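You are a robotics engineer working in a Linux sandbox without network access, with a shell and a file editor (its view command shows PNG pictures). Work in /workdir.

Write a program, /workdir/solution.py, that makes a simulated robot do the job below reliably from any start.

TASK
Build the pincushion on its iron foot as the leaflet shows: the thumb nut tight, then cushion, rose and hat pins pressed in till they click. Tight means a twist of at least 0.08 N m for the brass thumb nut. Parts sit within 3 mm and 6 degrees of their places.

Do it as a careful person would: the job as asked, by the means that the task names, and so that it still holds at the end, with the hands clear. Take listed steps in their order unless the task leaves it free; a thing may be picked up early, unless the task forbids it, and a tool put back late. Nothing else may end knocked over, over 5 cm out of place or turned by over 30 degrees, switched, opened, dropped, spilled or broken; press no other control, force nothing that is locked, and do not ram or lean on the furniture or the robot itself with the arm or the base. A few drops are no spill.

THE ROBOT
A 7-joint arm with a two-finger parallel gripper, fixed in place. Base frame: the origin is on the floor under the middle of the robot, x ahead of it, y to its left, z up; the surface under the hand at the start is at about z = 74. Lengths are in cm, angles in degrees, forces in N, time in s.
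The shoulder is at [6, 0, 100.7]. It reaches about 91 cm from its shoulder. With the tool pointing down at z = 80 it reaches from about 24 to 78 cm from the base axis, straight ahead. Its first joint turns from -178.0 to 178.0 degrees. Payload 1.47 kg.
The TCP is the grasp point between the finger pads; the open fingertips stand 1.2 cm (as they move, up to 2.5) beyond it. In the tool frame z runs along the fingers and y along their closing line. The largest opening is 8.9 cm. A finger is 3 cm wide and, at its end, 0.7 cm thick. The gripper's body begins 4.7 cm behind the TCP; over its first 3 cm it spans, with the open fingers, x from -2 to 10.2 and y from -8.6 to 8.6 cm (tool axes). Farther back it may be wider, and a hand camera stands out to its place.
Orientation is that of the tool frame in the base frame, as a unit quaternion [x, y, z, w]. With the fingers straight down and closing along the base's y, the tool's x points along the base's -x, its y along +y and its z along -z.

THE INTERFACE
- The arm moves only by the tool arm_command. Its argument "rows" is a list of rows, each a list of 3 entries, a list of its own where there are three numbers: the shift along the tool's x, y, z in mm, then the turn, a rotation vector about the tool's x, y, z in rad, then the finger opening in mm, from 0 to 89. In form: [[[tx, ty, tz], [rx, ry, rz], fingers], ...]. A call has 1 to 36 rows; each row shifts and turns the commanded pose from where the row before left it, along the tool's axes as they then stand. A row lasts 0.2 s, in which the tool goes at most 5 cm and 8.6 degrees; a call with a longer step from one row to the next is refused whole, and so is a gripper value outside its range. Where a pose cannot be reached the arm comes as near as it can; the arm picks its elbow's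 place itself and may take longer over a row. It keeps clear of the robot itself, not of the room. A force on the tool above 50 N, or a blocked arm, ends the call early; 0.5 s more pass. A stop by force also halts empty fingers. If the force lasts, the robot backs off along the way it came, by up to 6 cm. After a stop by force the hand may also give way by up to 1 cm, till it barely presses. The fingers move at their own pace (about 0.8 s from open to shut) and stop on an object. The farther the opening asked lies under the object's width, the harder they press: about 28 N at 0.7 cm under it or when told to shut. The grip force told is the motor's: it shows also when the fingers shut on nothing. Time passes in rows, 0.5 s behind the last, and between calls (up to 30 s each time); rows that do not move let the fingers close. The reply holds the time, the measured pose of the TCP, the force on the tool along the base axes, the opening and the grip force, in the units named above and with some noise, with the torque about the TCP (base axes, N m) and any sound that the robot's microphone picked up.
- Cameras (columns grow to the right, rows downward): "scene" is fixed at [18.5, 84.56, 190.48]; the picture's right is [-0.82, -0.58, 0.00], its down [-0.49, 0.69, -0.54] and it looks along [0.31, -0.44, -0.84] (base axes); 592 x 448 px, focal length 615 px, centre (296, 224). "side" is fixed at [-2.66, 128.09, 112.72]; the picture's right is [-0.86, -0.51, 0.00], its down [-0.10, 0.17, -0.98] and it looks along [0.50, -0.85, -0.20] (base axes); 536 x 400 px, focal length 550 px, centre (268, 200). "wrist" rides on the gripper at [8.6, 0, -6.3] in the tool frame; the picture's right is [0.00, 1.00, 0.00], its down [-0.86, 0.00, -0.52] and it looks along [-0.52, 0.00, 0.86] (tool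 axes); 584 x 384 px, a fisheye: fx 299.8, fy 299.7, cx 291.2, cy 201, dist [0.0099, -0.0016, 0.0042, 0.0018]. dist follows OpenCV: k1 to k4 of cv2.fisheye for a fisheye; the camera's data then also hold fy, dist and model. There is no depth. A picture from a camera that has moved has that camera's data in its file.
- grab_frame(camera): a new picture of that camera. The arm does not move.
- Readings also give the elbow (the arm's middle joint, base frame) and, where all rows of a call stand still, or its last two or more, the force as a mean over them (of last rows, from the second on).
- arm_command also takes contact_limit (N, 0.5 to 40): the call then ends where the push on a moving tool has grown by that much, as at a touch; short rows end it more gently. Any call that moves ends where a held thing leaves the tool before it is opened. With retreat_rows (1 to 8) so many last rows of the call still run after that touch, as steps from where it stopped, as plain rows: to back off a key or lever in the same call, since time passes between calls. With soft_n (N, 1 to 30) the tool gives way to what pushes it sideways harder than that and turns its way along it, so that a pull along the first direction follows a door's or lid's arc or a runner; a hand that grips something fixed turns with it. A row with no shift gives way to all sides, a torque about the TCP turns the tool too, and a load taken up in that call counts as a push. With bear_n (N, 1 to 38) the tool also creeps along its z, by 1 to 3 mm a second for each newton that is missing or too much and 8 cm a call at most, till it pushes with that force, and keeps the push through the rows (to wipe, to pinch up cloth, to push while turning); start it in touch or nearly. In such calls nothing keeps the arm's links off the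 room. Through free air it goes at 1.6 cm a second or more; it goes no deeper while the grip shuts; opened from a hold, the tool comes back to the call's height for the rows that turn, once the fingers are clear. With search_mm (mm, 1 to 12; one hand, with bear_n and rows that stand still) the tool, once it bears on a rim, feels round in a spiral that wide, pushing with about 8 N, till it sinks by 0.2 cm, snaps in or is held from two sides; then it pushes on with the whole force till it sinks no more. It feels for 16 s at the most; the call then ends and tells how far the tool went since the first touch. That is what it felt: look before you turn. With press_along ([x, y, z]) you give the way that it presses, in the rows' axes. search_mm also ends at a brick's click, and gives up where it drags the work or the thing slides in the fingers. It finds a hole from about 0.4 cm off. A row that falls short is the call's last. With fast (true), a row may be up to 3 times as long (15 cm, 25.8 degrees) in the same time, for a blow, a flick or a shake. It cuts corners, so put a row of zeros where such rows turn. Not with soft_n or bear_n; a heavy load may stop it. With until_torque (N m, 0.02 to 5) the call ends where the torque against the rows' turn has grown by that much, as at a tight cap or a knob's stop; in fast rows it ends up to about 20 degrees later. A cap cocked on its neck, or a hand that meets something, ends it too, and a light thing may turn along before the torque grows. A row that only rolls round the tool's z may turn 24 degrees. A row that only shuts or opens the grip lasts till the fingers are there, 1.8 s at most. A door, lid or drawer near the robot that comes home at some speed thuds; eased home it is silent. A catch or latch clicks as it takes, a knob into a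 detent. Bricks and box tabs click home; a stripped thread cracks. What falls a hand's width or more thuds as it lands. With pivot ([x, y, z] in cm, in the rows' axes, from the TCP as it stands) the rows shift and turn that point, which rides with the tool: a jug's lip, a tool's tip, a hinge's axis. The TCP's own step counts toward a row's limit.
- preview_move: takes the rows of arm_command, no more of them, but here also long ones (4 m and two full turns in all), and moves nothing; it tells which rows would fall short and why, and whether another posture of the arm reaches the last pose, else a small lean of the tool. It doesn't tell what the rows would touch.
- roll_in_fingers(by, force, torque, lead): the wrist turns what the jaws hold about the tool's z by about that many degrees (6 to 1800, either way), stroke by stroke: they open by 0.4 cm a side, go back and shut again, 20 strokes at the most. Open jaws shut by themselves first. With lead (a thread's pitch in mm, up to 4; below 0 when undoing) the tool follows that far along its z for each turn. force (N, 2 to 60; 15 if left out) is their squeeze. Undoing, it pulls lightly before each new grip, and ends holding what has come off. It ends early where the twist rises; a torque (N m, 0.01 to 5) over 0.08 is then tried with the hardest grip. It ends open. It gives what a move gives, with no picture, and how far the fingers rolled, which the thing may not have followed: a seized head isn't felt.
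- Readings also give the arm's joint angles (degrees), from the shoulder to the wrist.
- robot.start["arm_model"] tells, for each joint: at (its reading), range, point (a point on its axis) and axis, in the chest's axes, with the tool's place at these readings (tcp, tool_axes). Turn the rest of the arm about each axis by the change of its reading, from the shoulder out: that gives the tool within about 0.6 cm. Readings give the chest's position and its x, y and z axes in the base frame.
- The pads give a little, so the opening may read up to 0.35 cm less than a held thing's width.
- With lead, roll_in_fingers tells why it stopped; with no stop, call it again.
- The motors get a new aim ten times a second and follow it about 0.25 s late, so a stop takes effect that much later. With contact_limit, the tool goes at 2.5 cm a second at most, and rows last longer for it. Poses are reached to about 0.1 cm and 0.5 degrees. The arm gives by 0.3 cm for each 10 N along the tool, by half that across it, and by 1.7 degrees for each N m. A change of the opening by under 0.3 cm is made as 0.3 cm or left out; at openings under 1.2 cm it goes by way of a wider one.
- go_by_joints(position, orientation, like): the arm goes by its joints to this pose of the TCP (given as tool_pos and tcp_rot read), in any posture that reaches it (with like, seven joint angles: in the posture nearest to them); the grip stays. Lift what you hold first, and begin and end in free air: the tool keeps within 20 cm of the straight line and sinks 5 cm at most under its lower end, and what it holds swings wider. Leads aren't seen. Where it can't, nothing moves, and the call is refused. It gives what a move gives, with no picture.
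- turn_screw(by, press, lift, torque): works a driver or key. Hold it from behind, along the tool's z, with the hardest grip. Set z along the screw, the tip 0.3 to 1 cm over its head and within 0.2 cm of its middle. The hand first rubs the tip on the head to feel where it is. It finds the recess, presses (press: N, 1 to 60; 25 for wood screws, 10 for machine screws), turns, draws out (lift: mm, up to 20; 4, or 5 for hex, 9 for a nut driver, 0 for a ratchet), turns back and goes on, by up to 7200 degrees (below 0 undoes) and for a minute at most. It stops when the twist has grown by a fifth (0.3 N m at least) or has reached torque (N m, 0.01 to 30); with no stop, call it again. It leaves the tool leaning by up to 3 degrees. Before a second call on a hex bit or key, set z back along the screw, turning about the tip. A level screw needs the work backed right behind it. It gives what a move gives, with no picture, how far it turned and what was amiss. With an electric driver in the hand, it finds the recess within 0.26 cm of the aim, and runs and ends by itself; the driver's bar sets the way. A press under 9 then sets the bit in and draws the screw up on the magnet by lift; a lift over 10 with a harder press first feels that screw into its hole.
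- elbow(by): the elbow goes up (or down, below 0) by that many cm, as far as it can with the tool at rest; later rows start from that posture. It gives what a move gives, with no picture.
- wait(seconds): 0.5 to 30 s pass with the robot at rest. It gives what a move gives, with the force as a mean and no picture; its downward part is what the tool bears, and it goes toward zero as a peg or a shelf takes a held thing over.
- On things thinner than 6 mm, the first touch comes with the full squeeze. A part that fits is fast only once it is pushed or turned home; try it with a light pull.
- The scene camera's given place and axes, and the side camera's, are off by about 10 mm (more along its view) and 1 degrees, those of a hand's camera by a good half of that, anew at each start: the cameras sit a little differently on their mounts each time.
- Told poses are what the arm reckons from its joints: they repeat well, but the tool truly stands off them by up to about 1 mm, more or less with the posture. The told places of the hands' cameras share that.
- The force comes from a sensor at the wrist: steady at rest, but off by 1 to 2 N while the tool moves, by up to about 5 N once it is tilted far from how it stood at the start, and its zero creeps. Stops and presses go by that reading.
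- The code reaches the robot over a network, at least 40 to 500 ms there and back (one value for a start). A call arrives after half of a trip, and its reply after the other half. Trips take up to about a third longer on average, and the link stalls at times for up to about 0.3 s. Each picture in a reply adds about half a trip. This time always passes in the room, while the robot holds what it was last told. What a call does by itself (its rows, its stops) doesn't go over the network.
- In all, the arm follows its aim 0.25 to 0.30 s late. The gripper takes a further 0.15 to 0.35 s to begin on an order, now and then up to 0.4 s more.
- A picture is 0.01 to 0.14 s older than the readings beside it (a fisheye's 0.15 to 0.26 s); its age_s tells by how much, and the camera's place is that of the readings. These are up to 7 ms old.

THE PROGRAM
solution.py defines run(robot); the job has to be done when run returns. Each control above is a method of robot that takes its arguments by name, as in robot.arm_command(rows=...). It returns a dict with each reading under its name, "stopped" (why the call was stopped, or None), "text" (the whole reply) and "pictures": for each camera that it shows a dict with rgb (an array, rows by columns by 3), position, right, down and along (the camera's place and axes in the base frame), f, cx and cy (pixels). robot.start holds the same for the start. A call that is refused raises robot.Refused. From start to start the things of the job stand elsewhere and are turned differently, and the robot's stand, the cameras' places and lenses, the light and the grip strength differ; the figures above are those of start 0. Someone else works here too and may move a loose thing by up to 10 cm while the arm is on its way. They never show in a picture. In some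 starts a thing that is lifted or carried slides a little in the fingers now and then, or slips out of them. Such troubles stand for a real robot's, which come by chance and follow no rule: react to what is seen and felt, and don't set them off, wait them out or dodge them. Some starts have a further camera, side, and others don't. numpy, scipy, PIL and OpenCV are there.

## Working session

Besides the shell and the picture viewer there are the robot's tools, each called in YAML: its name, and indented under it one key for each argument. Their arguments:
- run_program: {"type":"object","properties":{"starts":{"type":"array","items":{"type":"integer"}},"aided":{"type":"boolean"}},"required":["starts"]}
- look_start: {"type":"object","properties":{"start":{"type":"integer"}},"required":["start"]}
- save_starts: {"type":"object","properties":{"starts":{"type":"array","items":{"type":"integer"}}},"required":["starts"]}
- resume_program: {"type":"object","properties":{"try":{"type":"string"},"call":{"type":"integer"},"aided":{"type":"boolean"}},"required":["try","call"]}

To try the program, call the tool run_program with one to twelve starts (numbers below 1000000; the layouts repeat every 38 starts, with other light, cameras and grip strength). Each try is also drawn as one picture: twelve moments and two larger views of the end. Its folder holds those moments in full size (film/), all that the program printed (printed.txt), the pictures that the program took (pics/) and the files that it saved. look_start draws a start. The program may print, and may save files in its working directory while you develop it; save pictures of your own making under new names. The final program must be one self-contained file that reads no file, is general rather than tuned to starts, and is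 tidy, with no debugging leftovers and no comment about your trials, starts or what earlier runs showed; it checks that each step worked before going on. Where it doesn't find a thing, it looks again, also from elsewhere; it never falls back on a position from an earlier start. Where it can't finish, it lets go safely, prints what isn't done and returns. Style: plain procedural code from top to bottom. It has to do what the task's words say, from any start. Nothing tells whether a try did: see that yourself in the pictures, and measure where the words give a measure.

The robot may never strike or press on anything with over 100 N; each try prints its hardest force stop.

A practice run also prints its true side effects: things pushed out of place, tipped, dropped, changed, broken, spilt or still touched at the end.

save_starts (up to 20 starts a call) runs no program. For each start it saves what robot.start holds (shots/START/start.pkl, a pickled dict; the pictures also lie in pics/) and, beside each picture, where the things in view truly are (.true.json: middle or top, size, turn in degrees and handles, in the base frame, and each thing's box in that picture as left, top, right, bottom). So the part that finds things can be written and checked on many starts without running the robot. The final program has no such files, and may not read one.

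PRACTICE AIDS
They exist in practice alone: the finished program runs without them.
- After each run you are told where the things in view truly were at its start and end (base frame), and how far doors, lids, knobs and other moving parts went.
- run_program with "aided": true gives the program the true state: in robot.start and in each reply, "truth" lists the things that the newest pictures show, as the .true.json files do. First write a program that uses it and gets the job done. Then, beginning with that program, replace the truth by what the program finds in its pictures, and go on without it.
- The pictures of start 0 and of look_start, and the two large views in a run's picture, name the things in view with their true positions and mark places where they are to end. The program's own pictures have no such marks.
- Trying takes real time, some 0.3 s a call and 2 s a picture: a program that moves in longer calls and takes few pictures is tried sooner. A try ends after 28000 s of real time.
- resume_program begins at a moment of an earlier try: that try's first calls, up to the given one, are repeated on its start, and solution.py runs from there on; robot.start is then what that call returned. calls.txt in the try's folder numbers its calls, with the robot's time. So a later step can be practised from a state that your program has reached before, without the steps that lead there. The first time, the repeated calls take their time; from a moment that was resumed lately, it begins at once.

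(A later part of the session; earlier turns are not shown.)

View /tmp/m0.png

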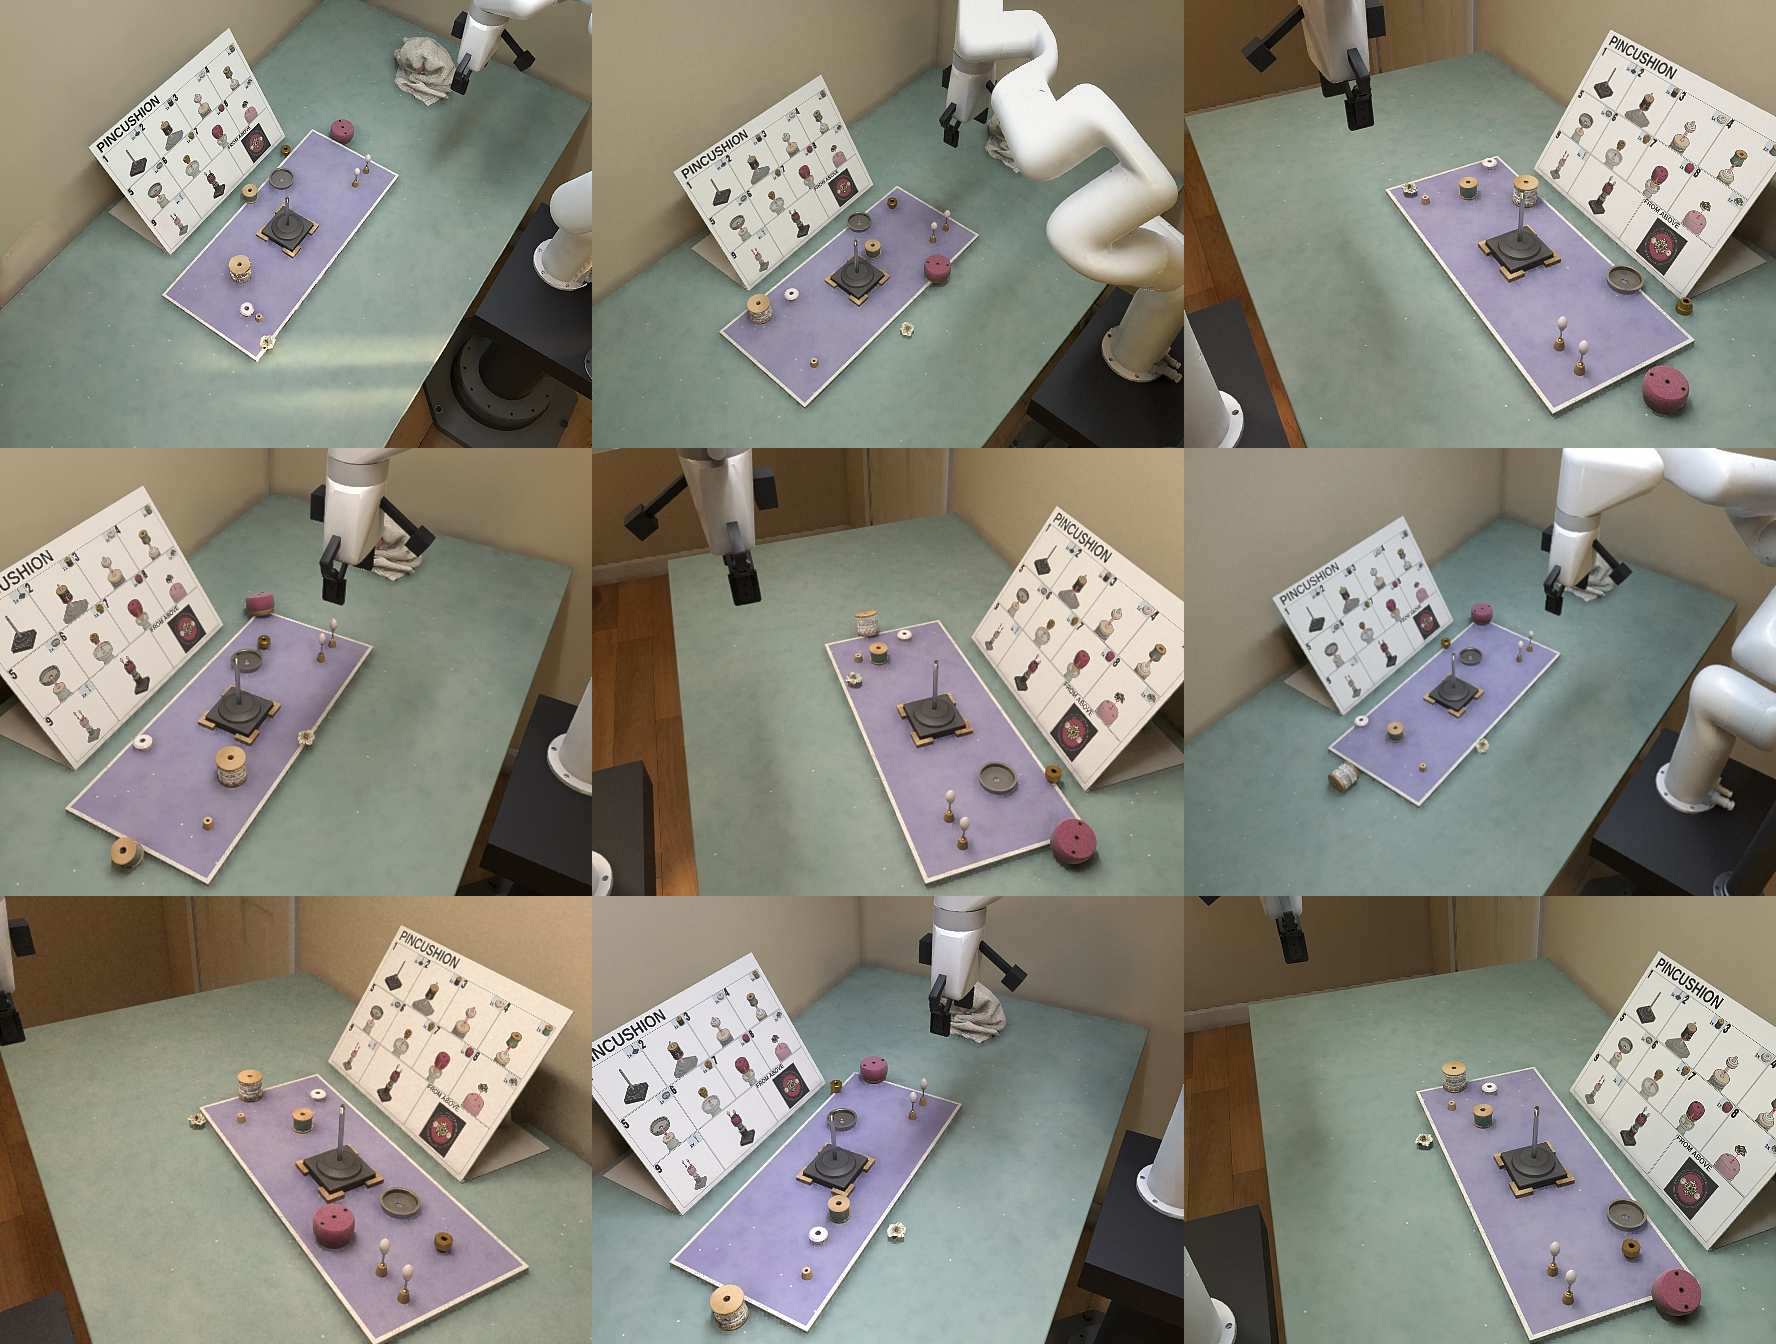

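```bash
cd /workdir; python3 -c "
import json,glob,pickle
import numpy as np
R={}
for s in range(38):
    th={}
    for c in ['scene','wrist','side']:
        try: d=json.load(open(f'shots/{s}/pics/000_{c}.true.json'))
        except: continue
        for t in d['things']:
            th[(t['name'],tuple(t.get('centre',[0])))]=t
    pins=sorted([t['centre'] for t in th.values() if t['name']=='pearl hat pin'],key=lambda c:-c[1])
    foot=np.array(pins[0][:2])+[5.5,19.5]
    line=f'{s:2d} F{foot} '
    for n in ['lace bobbin','pearl collar','green ribbon bobbin','tart tin','brass thumb nut','velvet cushion','ivory paper rose']:
        ts=[t for t in th.values() if t['name']==n]
        if not ts: line+=' | ??'; continue
        t=ts[0]; c=t['centre']
        line+=f'|{n.split()[-1][:3]} {c[0]-foot[0]:5.1f},{c[1]-foot[1]:5.1f},{c[2]-74:3.1f} t{t[\"tilt\"]:<3d}'
    print(line, [ (t['name'],t['centre']) for t in th.values() if t['name'] not in ['lace bobbin','pearl collar','green ribbon bobbin','tart tin','brass thumb nut','velvet cushion','ivory paper rose','pearl hat pin','iron foot','lilac project board','cream t-shirt']])
"; awk '{print $1,$2,$3}' /tmp/all.txt | grep -v == | sed 's/\[.*//' | sort | uniq -c; grep -E 'iron foot|board' /tmp/all.txt | sort | uniq -c; grep shirt /tmp/all.txt
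```

```text
 0 F[59.5 28. ] |bob   1.9, 14.5,3.3 t0  |col  -4.4, 20.5,1.7 t0  |bob  12.3, -2.5,2.6 t0  |tin   9.3,-10.6,1.7 t0  |nut  13.7,-18.3,1.0 t0  |cus   5.4,-30.6,1.9 t1  |ros -12.2, 23.9,2.2 t0   []
 1 F[59.5 23. ] |bob   8.9, 19.7,3.3 t0  |col   7.6, 12.3,1.7 t0  |bob   2.4, -7.7,2.6 t0  |tin  10.8,-12.3,1.7 t0  |nut   8.6,-21.6,2.1 t0  |cus -12.1,-12.4,3.0 t0  |ros -16.1,  2.6,1.1 t0   []
 2 F[59.5  8. ] |bob   8.9, 12.0,3.3 t0  |col   9.0, 25.3,1.7 t0  |bob   0.6, 18.8,2.6 t0  |tin  11.1,-13.8,1.7 t0  |nut  16.0,-22.2,1.0 t180|cus   2.0,-32.7,1.9 t0  |ros  -9.0, 24.5,2.2 t0   []
 3 F[59.5 18. ] |bob  -5.7, 11.4,3.3 t0  |col  10.1, 12.9,1.7 t0  |bob  -0.8, 29.8,2.0 t22 |tin   6.0,-12.0,1.7 t0  |nut   5.6,-17.6,2.1 t0  |cus  12.2,-27.5,2.7 t26 |ros -12.5,  0.1,2.2 t0   []
 4 F[64.5 13. ] |bob  -2.9, 29.5,2.9 t22 |col   3.4, 24.3,1.7 t0  |bob  -3.7, 19.3,2.6 t0  |tin   4.2,-15.5,1.7 t0  |nut  12.3,-18.1,2.1 t0  |cus   8.4,-29.5,2.6 t19 |ros -10.3, 14.1,2.2 t0   []
 5 F[59.5  8. ] |bob   3.7, 32.0,2.2 t90 |col  11.4, 18.6,1.7 t0  |bob   2.7, 17.1,2.6 t0  |tin   4.5,-12.9,1.7 t0  |nut  12.1,-12.8,2.1 t0  |cus  11.1,-27.1,3.0 t0  |ros -13.7,  8.2,0.9 t38  []
 6 F[59.5 23. ] |bob  -2.6, 26.9,3.3 t0  |col   8.1, 20.4,1.7 t0  |bob   1.0, 13.5,2.6 t0  |tin   4.1,-10.4,1.7 t0  |nut   4.2,-20.0,2.1 t0  |cus  -7.7,-10.9,3.0 t0  |ros -14.4, 24.4,1.1 t0   []
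 7 F[59.5 23. ] |bob  -1.4, 30.4,2.2 t0  |col  -5.2, 13.8,1.7 t0  |bob  -5.8,  8.4,2.6 t0  |tin   6.0,-12.0,1.7 t0  |nut  12.2,-20.1,2.1 t0  |cus   7.6,-27.9,3.0 t0  |ros -15.5,  7.1,1.1 t0   []
 8 F[59.5 13. ] |bob  -4.9, 26.9,3.3 t0  |col   0.9, 23.1,1.7 t0  |bob  -3.5, 14.5,2.6 t0  |tin   9.0,-14.2,1.7 t0  |nut   6.0,-20.5,2.1 t0  |cus   7.5,-28.9,2.7 t26 |ros -14.8, 13.3,1.1 t0   []
 9 F[59.5 -2. ] |bob  14.9,  6.3,3.0 t58 |col  10.2, -5.4,1.7 t0  |bob  -2.8, 14.2,2.6 t0  |tin   8.5,-13.7,1.7 t0  |nut   9.9,-21.0,2.1 t0  |cus  -5.0,-12.0,3.0 t0  |ros -13.7, 19.2,0.9 t39  []
10 F[64.5 18. ] |bob   7.8,  1.1,3.3 t0  |col   7.5, -6.2,1.7 t0  |bob  12.3, 18.4,2.6 t0  |tin   5.8,-18.8,1.7 t0  |nut  12.4,-10.1,2.1 t0  |cus   9.6,-28.9,2.8 t27 |ros -12.1, -1.2,2.2 t0   []
11 F[64.5  8. ] |bob   8.7,  0.2,3.3 t0  |col  -3.1, 19.9,1.7 t0  |bob  -1.9, 31.7,1.7 t90 |tin   6.0,-12.0,1.7 t0  |nut   6.0,-20.5,2.1 t0  |cus -10.4,-10.5,3.0 t0  |ros  -7.9, 11.9,2.2 t0   []
12 F[59.5 13. ] |bob   9.5, 24.4,3.3 t0  |col   8.0,  6.8,1.7 t0  |bob  14.0,  4.0,2.1 t25 |tin   7.0,-11.1,1.7 t0  |nut   4.9,-18.8,2.1 t0  |cus -13.4,-11.1,2.8 t28 |ros  -8.0,  4.7,2.2 t0   []
13 F[59.5 13. ] |bob  10.2, 10.0,3.3 t0  |col  -0.8, 15.7,1.7 t0  |bob  -3.8, 29.7,2.0 t22 |tin   6.0,-10.4,1.7 t0  |nut  11.2,-18.4,2.1 t0  |cus -12.1,-11.4,3.0 t0  |ros -12.1, -1.7,2.2 t0   []
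14 F[59.5 13. ] |bob   6.1, 27.4,3.3 t0  |col   8.0, 20.9,1.7 t0  |bob  -4.3, 26.8,2.6 t0  |tin   5.4,-18.9,1.7 t0  |nut  14.0,-14.7,1.0 t0  |cus  -9.0,-10.9,3.0 t0  |ros -10.5,  1.8,2.2 t0   []
15 F[59.5 -2. ] |bob   6.5, 20.0,3.3 t0  |col  13.3, 13.9,1.2 t41 |bob  12.0,  6.8,2.6 t0  |tin   6.0,-12.0,1.7 t0  |nut   4.8,-18.3,2.1 t0  |cus  -4.1,-11.2,3.0 t0  |ros  -9.1,  3.3,2.2 t0   []
16 F[59.5 23. ] |bob  -6.2, 27.3,3.3 t0  |col  -6.3, -8.7,1.7 t0  |bob   5.0, 26.3,2.6 t0  |tin   6.3,-13.9,1.7 t0  |nut  13.6,-17.3,1.2 t70 |cus   6.2,-25.4,3.0 t0  |ros -14.5, 14.0,1.0 t34  []
17 F[59.5 13. ] |bob   1.8, 12.2,3.3 t0  |col  12.2,  2.2,1.7 t0  |bob  -3.3, 27.3,2.6 t0  |tin   4.1,-14.1,1.7 t0  |nut  11.0,-19.3,2.1 t0  |cus -14.1,-11.3,2.6 t19 |ros -11.3, 13.3,2.2 t0   []
18 F[59.5  8. ] |bob   7.8, 26.7,3.3 t0  |col   5.8,  8.0,1.7 t0  |bob  12.3, 11.5,2.6 t0  |tin   7.4,-12.6,1.7 t0  |nut   6.0,-20.5,2.1 t0  |cus  -5.0,-12.0,3.0 t0  |ros -16.6,  5.2,1.1 t0   []
19 F[64.5 23. ] |bob  -3.2, 22.8,3.3 t0  |col  -0.9, 12.7,1.7 t0  |bob   9.6, -3.5,2.6 t0  |tin   4.4,-10.3,1.7 t0  |nut  13.7,-18.8,1.0 t0  |cus   8.6,-26.1,3.0 t0  |ros -14.2, 14.8,1.1 t0   []
20 F[59.5 18. ] |bob   0.6, 17.2,3.3 t0  |col   9.4,  1.6,1.7 t0  |bob   5.5,  8.4,2.6 t0  |tin   6.0,-12.0,1.7 t0  |nut  14.1,-11.8,1.2 t90 |cus   1.6,-22.8,3.0 t0  |ros -11.1, 15.5,2.2 t0   []
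21 F[59.5  8. ] |bob   9.7,  5.0,3.3 t0  |col   4.4, 21.0,1.7 t0  |bob   9.4, -3.8,2.6 t0  |tin   6.0,-12.0,1.7 t0  |nut   9.5,-20.5,2.1 t0  |cus   3.0,-27.4,3.0 t0  |ros -15.9, 12.3,1.1 t0   []
22 F[59.5 -2. ] |bob   9.4, 23.1,3.3 t0  |col  -4.1, 25.1,1.7 t0  |bob   9.0,  1.9,2.6 t0  |tin  11.4,-13.4,1.7 t0  |nut  16.0,-19.9,1.0 t180|cus   2.1,-17.6,3.0 t0  |ros -17.1, 16.3,1.1 t0   []
23 F[59.5 28. ] |bob  -5.6, -8.8,3.3 t0  |col   8.4,  2.0,1.7 t0  |bob  -5.3, 16.4,2.6 t0  |tin   9.6,-10.1,1.7 t0  |nut  13.5,-20.5,1.1 t7  |cus   5.5,-23.6,3.0 t0  |ros -17.4,  5.6,1.1 t0   []
24 F[64.5  8. ] |bob  11.4, 10.1,3.3 t0  |col   2.6, 22.8,1.7 t0  |bob   3.0, 29.3,2.1 t29 |tin   6.0,-12.0,1.7 t0  |nut   6.0,-20.5,2.1 t0  |cus   6.8,-30.8,1.9 t0  |ros -17.4, -3.6,1.1 t0   [('pincushion leaflet', [90.5, 11.1, 87.3])]
25 F[59.5 28. ] |bob   7.7, 16.2,3.3 t0  |col   9.5, 23.9,1.7 t0  |bob   8.5, -0.4,2.6 t0  |tin   5.2,-11.8,1.7 t0  |nut  10.4,-18.9,2.1 t0  |cus   2.9,-20.3,3.0 t0  |ros -15.4, -5.3,1.1 t0   []
26 F[64.5 13. ] |bob   0.1, 11.3,3.3 t0  |col   5.7, 15.2,1.7 t0  |bob  10.1,  3.8,2.6 t0  |tin   6.0,-12.0,1.7 t0  |nut  11.6,-18.1,2.1 t0  |cus   4.1,-31.4,1.9 t0  |ros -11.6, -0.6,2.2 t0   []
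27 F[59.5 18. ] |bob   3.1, 33.0,2.2 t90 |col   8.0,  6.4,1.7 t0  |bob  11.1, 14.2,2.6 t0  |tin   4.6,-21.8,1.7 t0  |nut  12.4,-19.1,2.1 t0  |cus  -5.0,-12.0,3.0 t0  |ros -13.5,  2.6,0.9 t39  []
28 F[59.5 23. ] |bob   4.8, 26.1,3.3 t0  |col   9.3, 13.1,1.7 t0  |bob   8.0,  1.7,2.6 t0  |tin   8.6,-14.8,1.7 t0  |nut   6.0,-20.5,2.1 t0  |cus  -8.9,-11.3,3.0 t0  |ros -11.8,  2.4,2.2 t0   []
29 F[59.5 -2. ] |bob  -1.4, 18.2,3.3 t0  |col   3.2, 29.1,1.1 t32 |bob  12.1, 20.4,2.6 t0  |tin   6.0,-12.0,1.7 t0  |nut  13.6,-14.7,1.1 t6  |cus   4.0,-26.6,3.0 t0  |ros -15.9,  5.7,1.1 t0   []
30 F[59.5 13. ] |bob   1.6, 10.8,3.3 t0  |col   7.1, 25.1,1.7 t0  |bob  -0.4, 20.1,2.6 t0  |tin   9.2,-13.3,1.7 t0  |nut   6.2,-21.5,2.1 t0  |cus   5.1,-28.9,2.7 t26 |ros -11.7, 18.9,2.2 t0   []
31 F[64.5 18. ] |bob   9.5, 20.3,3.3 t0  |col   2.8, 14.7,1.7 t0  |bob  11.3, -1.1,2.6 t0  |tin   6.0,-12.0,1.7 t0  |nut   9.2,-21.8,2.1 t0  |cus   1.7,-21.6,3.0 t0  |ros -17.1, 23.0,1.1 t0   []
32 F[64.5 28. ] |bob  11.3, -2.3,3.3 t0  |col   7.9, 16.2,1.7 t0  |bob  -4.8, 19.1,2.6 t0  |tin   9.9,-12.5,1.7 t0  |nut   8.4,-21.3,2.1 t0  |cus  -5.0,-12.0,3.0 t0  |ros -11.6, -2.9,2.2 t0   []
33 F[59.5 23. ] |bob  -5.8, 10.8,3.3 t0  |col  -3.3, 19.9,1.7 t0  |bob  14.0, -0.4,2.1 t25 |tin  11.3,-11.4,1.7 t0  |nut   9.3,-18.7,2.1 t0  |cus  -5.0,-12.0,3.0 t0  |ros -10.8,  3.2,2.2 t0   []
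34 F[59.5 18. ] |bob   5.1, 21.2,3.3 t0  |col  -4.5, 26.0,1.7 t0  |bob  11.1, 12.4,2.6 t0  |tin   6.0,-12.0,1.7 t0  |nut   7.9,-18.7,2.1 t0  |cus -13.6,-10.8,2.7 t23 |ros -17.0, -3.7,1.0 t158 []
35 F[59.5 -2. ] |bob   9.7, 15.9,3.3 t0  |col  12.3, -5.3,1.7 t0  |bob  -2.4, 26.5,2.6 t0  |tin   6.0,-12.0,1.7 t0  |nut   9.6,-21.4,2.1 t0  |cus  -4.5,-11.3,3.0 t0  |ros -10.3,  2.4,2.2 t0   []
36 F[64.5  8. ] |bob  12.0, -1.8,3.3 t0  |col   7.8, 21.7,1.7 t0  |bob   2.5, 31.7,1.7 t90 |tin  11.0,-13.1,1.7 t0  |nut  13.6,-19.9,1.2 t70 |cus  -9.3,-11.2,3.0 t0  |ros -11.1,  4.5,2.2 t0   []
37 F[59.5  8. ] |bob   8.9,  7.6,3.3 t0  |col   0.4, 25.0,1.7 t0  |bob  -0.5,  8.3,2.6 t0  |tin   9.4,-10.9,1.7 t0  |nut  11.7,-19.8,2.1 t0  |cus   4.1,-29.8,2.5 t18 |ros  -8.8,  9.1,2.2 t0   []
     38 brass thumb nut
      3 cream t-shirt 
     38 green ribbon bobbin
     29 iron foot 
     38 ivory paper rose
     38 lace bobbin 
     28 lilac project board
     38 pearl collar 
     76 pearl hat pin
      1 pincushion leaflet 
     38 tart tin 
     38 velvet cushion 
      4     iron foot [59.5, -2.0, 81.7] [8.4, 8.4, 13.2] -90.0 0 [75.1, 88.3]
      3     iron foot [59.5, 13.0, 81.7] [8.4, 8.4, 13.2] -90.0 0 [75.1, 88.3]
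      2     iron foot [59.5, 18.0, 81.7] [8.4, 8.4, 13.2] -90.0 0 [75.1, 88.3]
      5     iron foot [59.5, 23.0, 81.7] [8.4, 8.4, 13.2] -90.0 0 [75.1, 88.3]
      2     iron foot [59.5, 28.0, 81.7] [8.4, 8.4, 13.2] -90.0 0 [75.1, 88.3]
      5     iron foot [59.5, 8.0, 81.7] [8.4, 8.4, 13.2] -90.0 0 [75.1, 88.3]
      2     iron foot [64.5, 13.0, 81.7] [8.4, 8.4, 13.2] -90.0 0 [75.1, 88.3]
      2     iron foot [64.5, 18.0, 81.7] [8.4, 8.4, 13.2] -90.0 0 [75.1, 88.3]
      1     iron foot [64.5, 23.0, 81.7] [8.4, 8.4, 13.2] -90.0 0 [75.1, 88.3]
      3     iron foot [64.5, 8.0, 81.7] [8.4, 8.4, 13.2] -90.0 0 [75.1, 88.3]
      4     lilac project board [59.5, -2.0, 75.3] [56.0, 25.0, 2.6] -90.0 0 [74.0, 76.6]
      3     lilac project board [59.5, 13.0, 75.3] [56.0, 25.0, 2.6] -90.0 0 [74.0, 76.6]
      2     lilac project board [59.5, 18.0, 75.3] [56.0, 25.0, 2.6] -90.0 0 [74.0, 76.6]
      4     lilac project board [59.5, 23.0, 75.3] [56.0, 25.0, 2.6] -90.0 0 [74.0, 76.6]
      2     lilac project board [59.5, 28.0, 75.3] [56.0, 25.0, 2.6] -90.0 0 [74.0, 76.6]
      5     lilac project board [59.5, 8.0, 75.3] [56.0, 25.0, 2.6] -90.0 0 [74.0, 76.6]
      2     lilac project board [64.5, 13.0, 75.3] [56.0, 25.0, 2.6] -90.0 0 [74.0, 76.6]
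      2     lilac project board [64.5, 18.0, 75.3] [56.0, 25.0, 2.6] -90.0 0 [74.0, 76.6]
      1     lilac project board [64.5, 23.0, 75.3] [56.0, 25.0, 2.6] -90.0 0 [74.0, 76.6]
      3     lilac project board [64.5, 8.0, 75.3] [56.0, 25.0, 2.6] -90.0 0 [74.0, 76.6]
    cream t-shirt [59.3, -34.1, 77.2] None None None None
    cream t-shirt [59.3, -44.1, 77.2] None None None None
    cream t-shirt [59.3, -44.0, 77.2] None None None None
```

look_start:
  start: 9

```text
time_s: 0.0
tool_pos: [39.06, 3.08, 109.58]
tcp_rot: [0.0, 1.0, 0.0, -0.001]
contact_force: [0.0, 0.0, 0.0]
wrist_torque: [0.0, 0.0, 0.0]
width: 8.88
finger_force: 0.1
joint angles: [75.7, -47.4, -43.5, 119.9, -30.7, 97.3, -141.3]
elbow: [4.81, -19.29, 123.3]
chest position: [-0.01, 0.0, 100.71]
chest axes: [[1.0, 0.0004, 0.0], [-0.0004, 1.0, 0.0], [0.0, 0.0, 1.0]]
pictures: runs/003_start9/pics/000_scene.png, runs/003_start9/pics/000_wrist.png, runs/003_start9/pics/000_side.png
```

View /tmp/a.png

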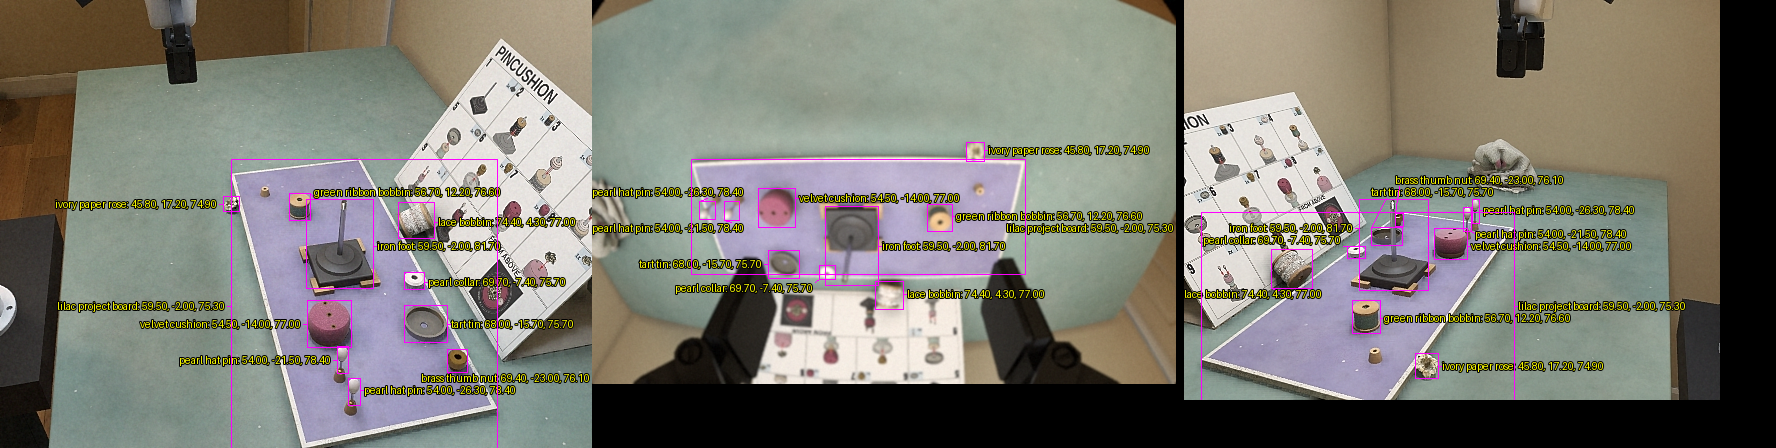

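```bash
mkdir -p /workdir/dev; cd /workdir; cat > dev/base.py <<'EOF'
import numpy as np, cv2, pickle, time
from scipy.spatial.transform import Rotation as Rot

DOWN = np.diag([-1.0, 1.0, -1.0])
S = {}
def rz(d): return Rot.from_euler('z', d, degrees=True).as_matrix()
def ry(d): return Rot.from_euler('y', d, degrees=True).as_matrix()
def rx(d): return Rot.from_euler('x', d, degrees=True).as_matrix()
def note(r):
    S['r'] = r
    S['p'] = np.array(r['tool_pos'], float)
    S['R'] = Rot.from_quat(r['tcp_rot']).as_matrix()
    return r
def rows_to(p0, R0, p1, R1, g, step=4.0, turn=8.0):
    rv = Rot.from_matrix(R0.T @ R1).as_rotvec()
    n = int(max(1, np.ceil(np.linalg.norm(p1 - p0) / step), np.ceil(np.degrees(np.linalg.norm(rv)) / turn)))
    rows = []
    R = R0
    for i in range(n):
        rows.append([(R.T @ (p1 - p0) / n * 10).tolist(), (rv / n).tolist(), float(g)])
        R = R @ Rot.from_rotvec(rv / n).as_matrix()
    return rows
def move(robot, p, R=None, g=None, step=4.0, still=0, **kw):
    R = S['R'] if R is None else R
    if g is not None: S['g'] = g
    rows = rows_to(S['p'], S['R'], np.array(p, float), R, S['g'], step)
    rows += [[[0,0,0],[0,0,0],float(S['g'])]] * still
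    for i in range(0, len(rows), 36):
        r = note(robot.arm_command(rows=rows[i:i+36], **kw))
        if r['stopped']: break
    return r
EOF
cat dev/base.py > solution.py; cat >> solution.py <<'EOF'
CAMP = np.array([8.6,0,-6.3]); CAMA=np.array([-0.517,0,0.856])
def run(robot):
    note(robot.start); S['g']=89
    print(robot.start.keys(), robot.start.get('truth'))
    log=[]
    def snap(tag):
        t=time.time()
        r=note(robot.grab_frame(camera='wrist'))
        print(tag, r['text'], r.keys(), time.time()-t)
        log.append((tag,r))
    F=np.array([59.5,28.0])
    t=time.time()
    r=move(robot,[52,28,104],DOWN)
    print(r['text'], list(r['pictures']), time.time()-t)
    snap('over')
    # leaflet
    for y,z,pit in [(28,100,-25),(20,98,-25),(38,98,-25),(38,92,-20),(28,92,-20),(18,92,-20)]:
        r=move(robot,[72+(z-92)*0.5,y,z+2],ry(pit)@DOWN)
        print(r['text'])
        snap('leaf')
    move(robot,[65,18,100],DOWN)
    pickle.dump(log,open('log.pkl','wb'))
EOF
```

```text
(no output)
```

run_program:
  starts: [0]
  aided: true

```text
start 0: the program crashed; ended at 4 s after 2 calls; force stops 0; side effects: none; picture: runs/004_start0/film.png
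truly, at the start (base frame, cm): lace bobbin middle [61.4, 42.5, 77.3], turned -100.0 degrees; pearl collar middle [55.1, 48.5, 75.7], turned 18.0 degrees; green ribbon bobbin middle [71.8, 25.5, 76.6], turned -177.0 degrees; tart tin middle [68.8, 17.4, 75.7], turned -7.0 degrees; brass thumb nut middle [73.2, 9.7, 75.0], turned 106.0 degrees; velvet cushion middle [64.9, -2.6, 75.9], turned 142.0 degrees; ivory paper rose middle [47.3, 51.9, 76.2], turned 146.0 degrees; pearl hat pin middle [54.0, 8.5, 78.4], turned -90.0 degrees; pearl hat pin middle [54.0, 3.7, 78.4], turned -90.0 degrees; cream t-shirt middle [59.3, -34.1, 77.2], its own corners (two of the hem, then the upper outer ends) [[51.4, -34.5, 74.1], [58.6, -33.7, 74.1], [64.2, -43.9, 74.1], [53.8, -26.4, 74.1]], the middle of its top edge [67.7, -36.3, 74.5], 21% lying open
truly, at the end (base frame, cm): lace bobbin middle [61.4, 42.5, 77.3], turned -100.0 degrees; pearl collar middle [55.1, 48.5, 75.7], turned 18.0 degrees; green ribbon bobbin middle [71.8, 25.5, 76.6], turned -177.0 degrees; tart tin middle [68.8, 17.4, 75.7], turned -7.0 degrees; brass thumb nut middle [73.2, 9.7, 75.0], turned 106.0 degrees; velvet cushion middle [64.9, -2.6, 75.9], turned 142.0 degrees; ivory paper rose middle [47.3, 51.9, 76.2], turned 146.0 degrees; pearl hat pin middle [54.0, 8.5, 78.4], turned -90.0 degrees; pearl hat pin middle [54.0, 3.7, 78.4], turned -90.0 degrees; iron foot middle [59.5, 28.0, 81.7], turned -90.0 degrees; lilac project board middle [59.5, 28.0, 75.3], turned -90.0 degrees; pincushion leaflet middle [86.4, 26.3, 87.3], turned -91.0 degrees
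centre': [61.4, 42.5, 77.3], 'size': [4.6, 4.4, 4.4], 'yaw': -100.0, 'tilt': 0, 'foot_top_z': [75.1, 79.5]}, {'name': 'pearl collar', 'centre': [55.1, 48.5, 75.7], 'size': [3.0, 2.9, 1.2], 'yaw': 18.0, 'tilt': 0, 'foot_top_z': [75.1, 76.3]}, {'name': 'green ribbon bobbin', 'centre': [71.8, 25.5, 76.6], 'size': [3.6, 3.4, 3.0], 'yaw': -177.0, 'tilt': 0, 'foot_top_z': [75.1, 78.1]}, {'name': 'tart tin', 'centre': [68.8, 17.4, 75.7], 'size': [5.9, 5.9, 1.2], 'yaw': -7.0, 'tilt': 0, 'foot_top_z': [75.1, 76.3]}, {'name': 'brass thumb nut', 'centre': [73.2, 9.7, 75.0], 'size': [2.5, 2.5, 2.1], 'yaw': 106.0, 'tilt': 0, 'foot_top_z': [74.0, 76.1]}, {'name': 'velvet cushion', 'centre': [64.9, -2.6, 75.9], 'size': [5.8, 5.8, 3.8], 'yaw': 142.0, 'tilt': 1, 'foot_top_z': [74.0, 77.9]}, {'name': 'ivory paper rose', 'centre': [47.3, 51.9, 76.2], 'size': [3.0, 3.3, 2.2], 'yaw': 146.0, 'tilt': 0, 'foot_top_z': [75.1, 77.3]}, {'name': 'pearl hat pin', 'centre': [54.0, 8.5, 78.4], 'size': [1.4, 1.4, 6.0], 'yaw': -90.0, 'tilt': 0, 'foot_top_z': [75.4, 81.4]}, {'name': 'pearl hat pin', 'centre': [54.0, 3.7, 78.4], 'size': [1.4, 1.4, 6.0], 'yaw': -90.0, 'tilt': 0, 'foot_top_z': [75.4, 81.4]}, {'name': 'cream t-shirt', 'centre': [59.3, -34.1, 77.2], 'corners': [[49.2, -29.0, 74.4], [64.0, -45.8, 74.8], [69.2, -38.5, 74.2], [52.2, -24.1, 74.4]], 'top_z': 85.1, 'own_corners': [[51.4, -34.5, 74.1], [58.6, -33.7, 74.1], [64.2, -43.9, 74.1], [53.8, -26.4, 74.1]], 'lies_open': 0.21, 'neck': [67.7, -36.3, 74.5]}]
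time_s: 3.6
tool_pos: [51.97, 27.94, 104.09]
tcp_rot: [0.0, 1.0, 0.0, 0.0]
contact_force: [-0.2, 0.1, 0.0]
wrist_torque: [-0.02, -0.04, -0.01]
width: 8.88
finger_force: 0.1
joint angles: [-91.5, -59.7, 76.1, 85.6, 59.8, 104.3, 175.3]
elbow: [11.7, 24.49, 116.59]
joints allow a turn about the tool's z of: [0.0, -360.0]
chest position: [0.01, -0.0, 100.7]
chest axes: [[1.0, 0.0, 0.0], [0.0, 1.0, 0.0], [0.0, 0.0, 1.0]] [] 1.5182509422302246
Traceback (most recent call last):
  File "solution.py", line 46, in run
    snap('over')
    ~~~~^^^^^^^^
  File "solution.py", line 39, in snap
    r=note(robot.grab_frame(camera='wrist'))
  File "solution.py", line 11, in note
    S['p'] = np.array(r['tool_pos'], float)
                      ~^^^^^^^^^^^^
KeyError: 'tool_pos'
```

```bash
cd /workdir; sed -i "s/r=note(robot.grab_frame(camera='wrist'))/r=robot.grab_frame(camera='wrist'); r['at']=S['r']/; s/print(robot.start.keys(), robot.start.get('truth'))/print(robot.start.keys())/" solution.py; ls runs/004_start0; cat runs/004_start0/calls.txt
```

```text
calls.txt
film
film.png
pics
printed.txt
solution.py
1 3.6 s arm_command
2 3.7 s grab_frame
```

run_program:
  starts: [0]
  aided: true

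```text
start 0: the program ran to its end; ended at 12 s after 15 calls; force stops 0; side effects: none; picture: runs/005_start0/film.png
truly, at the start (base frame, cm): lace bobbin middle [61.4, 42.5, 77.3], turned -100.0 degrees; pearl collar middle [55.1, 48.5, 75.7], turned 18.0 degrees; green ribbon bobbin middle [71.8, 25.5, 76.6], turned -177.0 degrees; tart tin middle [68.8, 17.4, 75.7], turned -7.0 degrees; brass thumb nut middle [73.2, 9.7, 75.0], turned 106.0 degrees; velvet cushion middle [64.9, -2.6, 75.9], turned 142.0 degrees; ivory paper rose middle [47.3, 51.9, 76.2], turned 146.0 degrees; pearl hat pin middle [54.0, 8.5, 78.4], turned -90.0 degrees; pearl hat pin middle [54.0, 3.7, 78.4], turned -90.0 degrees; cream t-shirt middle [59.3, -34.1, 77.2], its own corners (two of the hem, then the upper outer ends) [[51.4, -34.5, 74.1], [58.6, -33.7, 74.1], [64.2, -43.9, 74.1], [53.8, -26.4, 74.1]], the middle of its top edge [67.7, -36.3, 74.5], 21% lying open
truly, at the end (base frame, cm): lace bobbin middle [61.4, 42.5, 77.3], turned -100.0 degrees; pearl collar middle [55.1, 48.5, 75.7], turned 18.0 degrees; green ribbon bobbin middle [71.8, 25.5, 76.6], turned -177.0 degrees; tart tin middle [68.8, 17.4, 75.7], turned -7.0 degrees; brass thumb nut middle [73.2, 9.7, 75.0], turned 106.0 degrees; velvet cushion middle [64.9, -2.6, 75.9], turned 142.0 degrees; ivory paper rose middle [47.3, 51.9, 76.2], turned 146.0 degrees; pearl hat pin middle [54.0, 8.5, 78.4], turned -90.0 degrees; pearl hat pin middle [54.0, 3.7, 78.4], turned -90.0 degrees; iron foot middle [59.5, 28.0, 81.7], turned -90.0 degrees; lilac project board middle [59.5, 28.0, 75.3], turned -90.0 degrees; pincushion leaflet middle [86.4, 26.3, 87.3], turned -91.0 degrees
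0.0], [0.0, 1.0, 0.0], [0.0, 0.0, 1.0]]
leaf taken dict_keys(['stopped', 'text', 'taken', 'truth', 'pictures', 'at']) 0.983452558517456
time_s: 7.3
tool_pos: [74.98, 26.33, 100.04]
tcp_rot: [0.0, 0.976, 0.001, 0.22]
contact_force: [0.0, -0.2, -0.1]
wrist_torque: [0.01, 0.01, 0.02]
width: 8.88
finger_force: 0.1
joint angles: [-120.3, -79.5, 73.6, 62.8, 90.0, 84.0, 175.2]
elbow: [24.82, 22.1, 107.51]
out of reach, approached as far as the arm can: row 2 (row 2: joint 7 at its end (1 is at the shoulder); short by 0.9 cm and 0.0 degrees)
joints allow a turn about the tool's z of: [0.0, -350.0]
chest position: [0.01, -0.0, 100.7]
chest axes: [[1.0, 0.0001, 0.0], [-0.0001, 1.0, 0.0], [0.0, 0.0, 1.0]]
leaf taken dict_keys(['stopped', 'text', 'taken', 'truth', 'pictures', 'at']) 0.8789710998535156
time_s: 8.3
tool_pos: [74.92, 26.39, 100.03]
tcp_rot: [0.0, 0.976, 0.001, 0.22]
contact_force: [0.0, 0.0, 0.0]
wrist_torque: [-0.02, 0.02, 0.01]
width: 8.88
finger_force: 0.0
joint angles: [-120.2, -79.5, 73.6, 63.0, 90.1, 84.0, 175.2]
elbow: [24.7, 22.09, 107.5]
out of reach, approached as far as the arm can: row 1 (row 1: joint 7 at its end (1 is at the shoulder); short by 3.2 cm and 1.0 degrees)
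joints allow a turn about the tool's z of: [0.0, -350.0]
chest position: [0.01, -0.0, 100.7]
chest axes: [[1.0, 0.0, 0.0], [0.0, 1.0, 0.0], [0.0, 0.0, 1.0]]
leaf taken dict_keys(['stopped', 'text', 'taken', 'truth', 'pictures', 'at']) 0.941180944442749
time_s: 9.4
tool_pos: [71.97, 27.95, 93.97]
tcp_rot: [0.0, 0.985, -0.001, 0.173]
contact_force: [0.0, -0.2, 0.0]
wrist_torque: [0.0, 0.02, 0.0]
width: 8.88
finger_force: 0.1
joint angles: [-114.9, -82.8, 76.9, 69.3, 89.4, 84.9, 174.8]
elbow: [22.81, 24.1, 105.57]
joints allow a turn about the tool's z of: [0.0, -350.0]
chest position: [0.01, -0.0, 100.7]
chest axes: [[1.0, 0.0, 0.0], [0.0, 1.0, 0.0], [0.0, 0.0, 1.0]]
leaf taken dict_keys(['stopped', 'text', 'taken', 'truth', 'pictures', 'at']) 0.9993908405303955
time_s: 10.8
tool_pos: [72.05, 18.06, 93.95]
tcp_rot: [-0.001, 0.985, 0.0, 0.172]
contact_force: [-0.1, 0.3, -0.4]
wrist_torque: [-0.04, -0.01, -0.01]
width: 8.88
finger_force: 0.0
joint angles: [-115.6, -82.2, 77.2, 81.7, 90.3, 84.9, 161.5]
elbow: [23.11, 23.79, 105.78]
joints allow a turn about the tool's z of: [10.0, -340.0]
chest position: [0.01, -0.0, 100.7]
chest axes: [[1.0, 0.0, 0.0], [0.0, 1.0, 0.0], [0.0, 0.0, 1.0]]
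leaf taken dict_keys(['stopped', 'text', 'taken', 'truth', 'pictures', 'at']) 1.009286880493164
```

```bash
cd /workdir; ls runs/005_start0 runs/005_start0/pics; cat > dev/mont.py <<'EOF'
import sys
from PIL import Image
def mont(files,out,cols=3,scale=1.0,crop=None):
    ims=[Image.open(f).convert('RGB') for f in files]
    if crop: ims=[i.crop(crop) for i in ims]
    ims=[i.resize((int(i.width*scale),int(i.height*scale)),Image.BICUBIC) for i in ims]
    w=max(i.width for i in ims);h=max(i.height for i in ims)
    W=Image.new('RGB',(w*min(cols,len(ims)),h*((len(ims)+cols-1)//cols)))
    for k,i in enumerate(ims): W.paste(i,(w*(k%cols),h*(k//cols)))
    W.save(out)
if __name__=='__main__':
    mont(sys.argv[4:],sys.argv[1],int(sys.argv[2]),float(sys.argv[3]))
EOF
python3 dev/mont.py /tmp/a.png 3 1.1 runs/005_start0/pics/*wrist.png
```

```text
runs/005_start0:
calls.txt
film
film.png
log.pkl
pics
printed.txt
solution.py

runs/005_start0/pics:
000_scene.json
000_scene.png
000_side.json
000_side.png
000_wrist.json
000_wrist.png
002_wrist.json
002_wrist.png
004_wrist.json
004_wrist.png
007_wrist.json
007_wrist.png
009_wrist.json
009_wrist.png
011_wrist.json
011_wrist.png
013_wrist.json
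013_wrist.png
015_wrist.json
015_wrist.png
```

View /tmp/a.png

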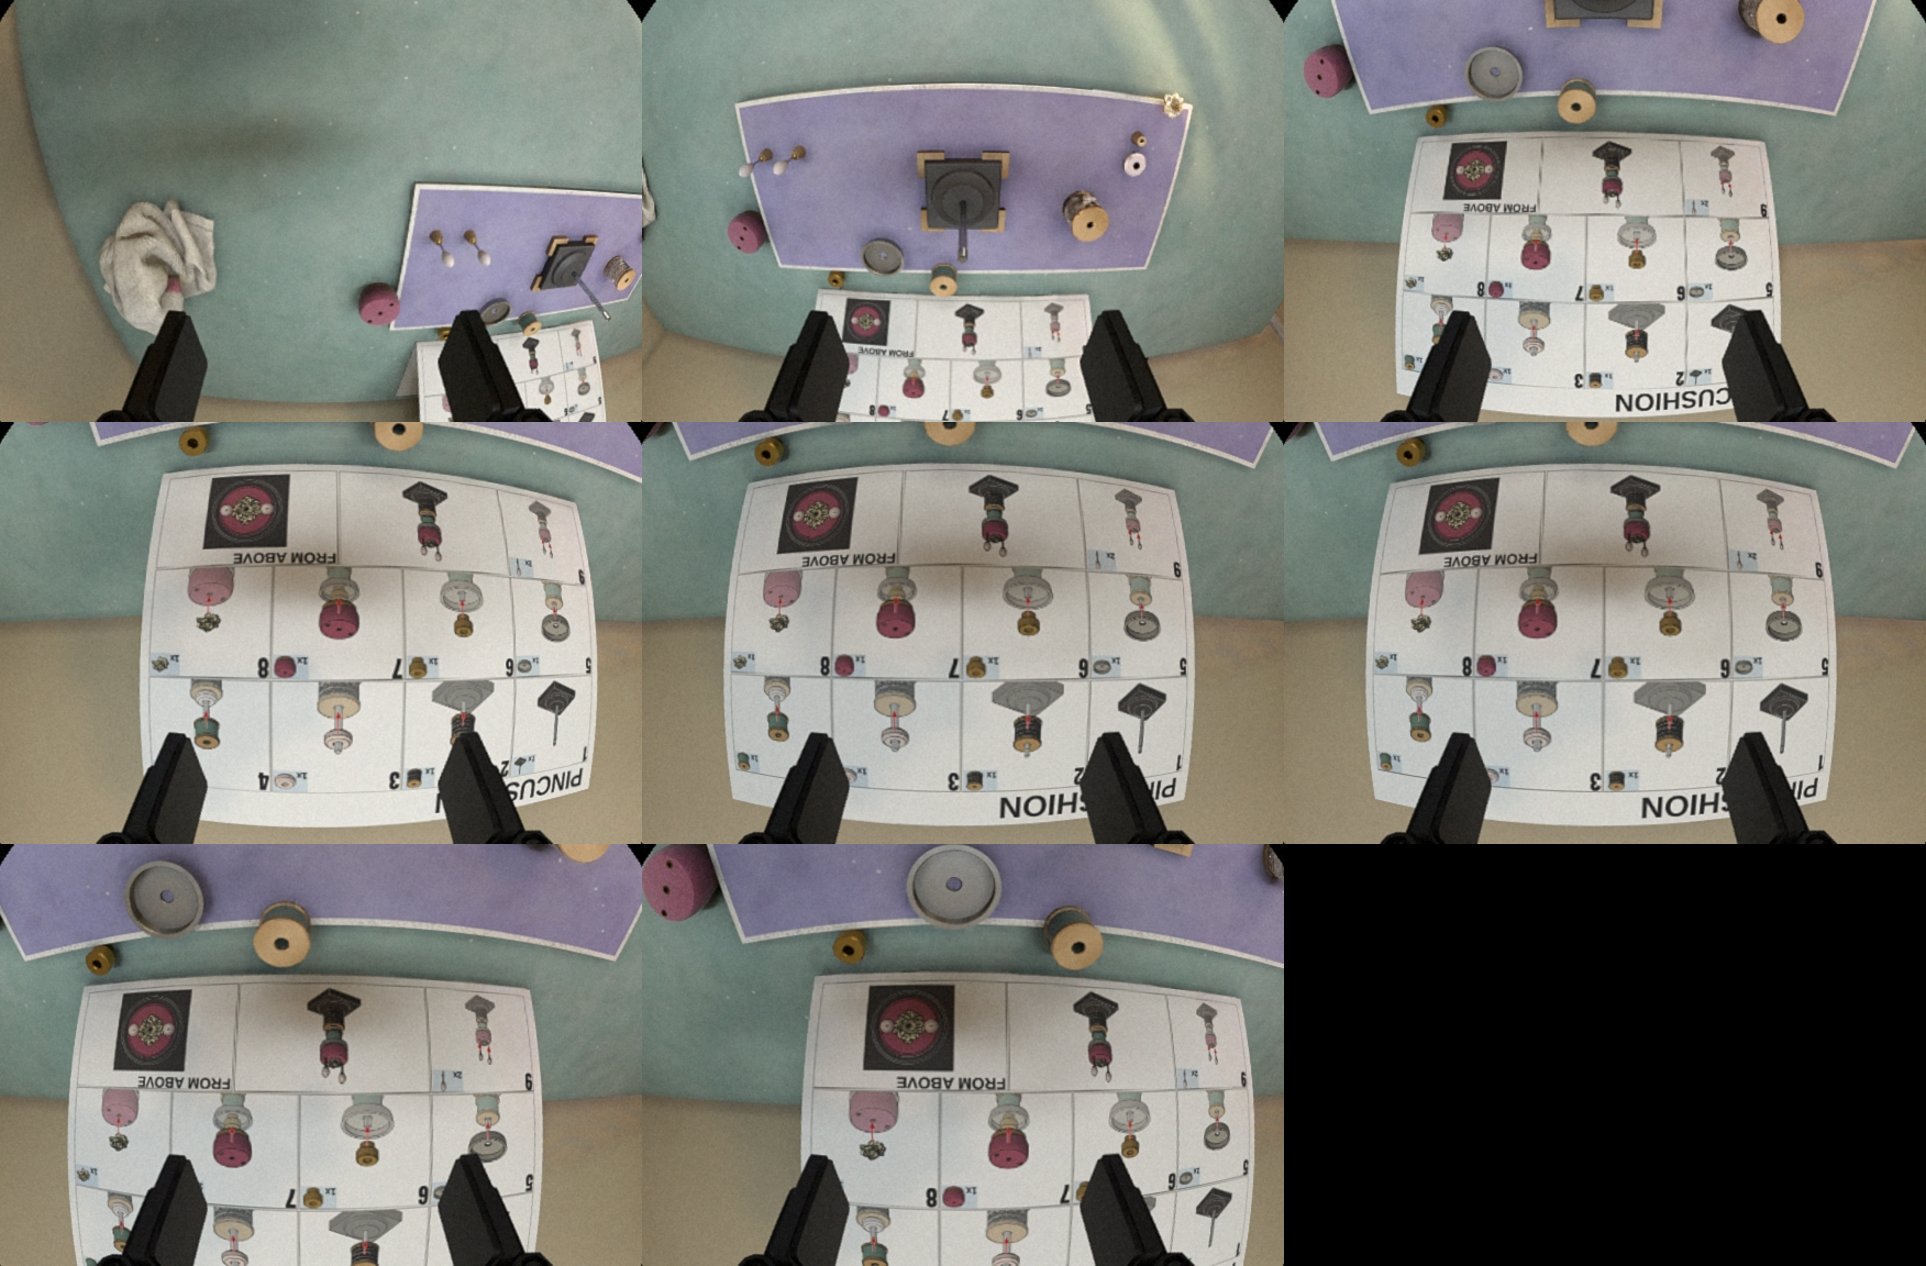

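View /workdir/runs/005_start0/film.png

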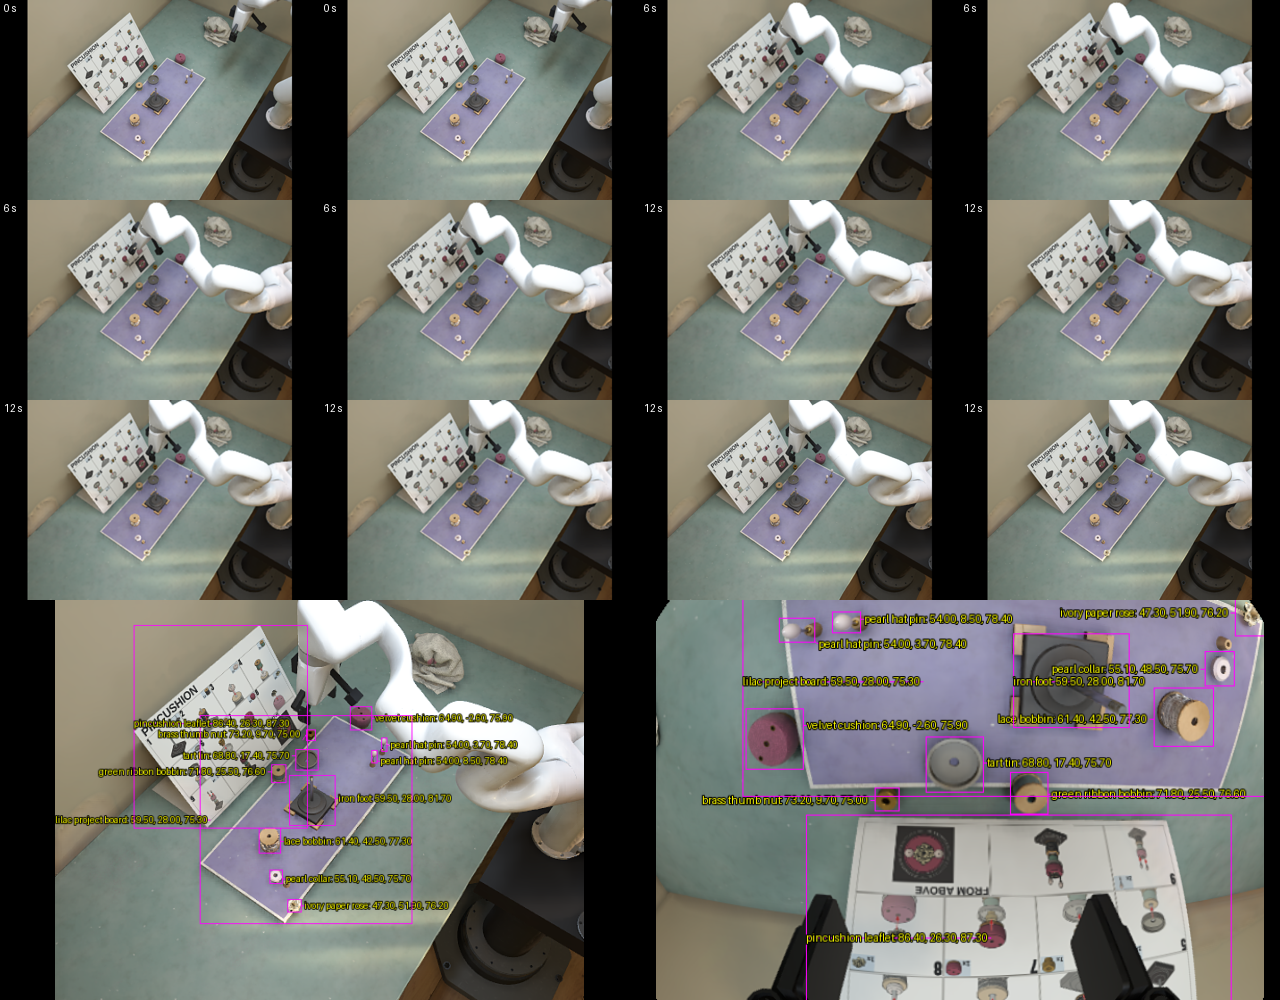

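```bash
cd /workdir; python3 -c "
from PIL import Image
im=Image.open('runs/005_start0/pics/009_wrist.png').rotate(180)
im.crop((70,20,520,360)).resize((1800,1360),Image.LANCZOS).save('/tmp/a.png')
"
```

```text
(no output)
```

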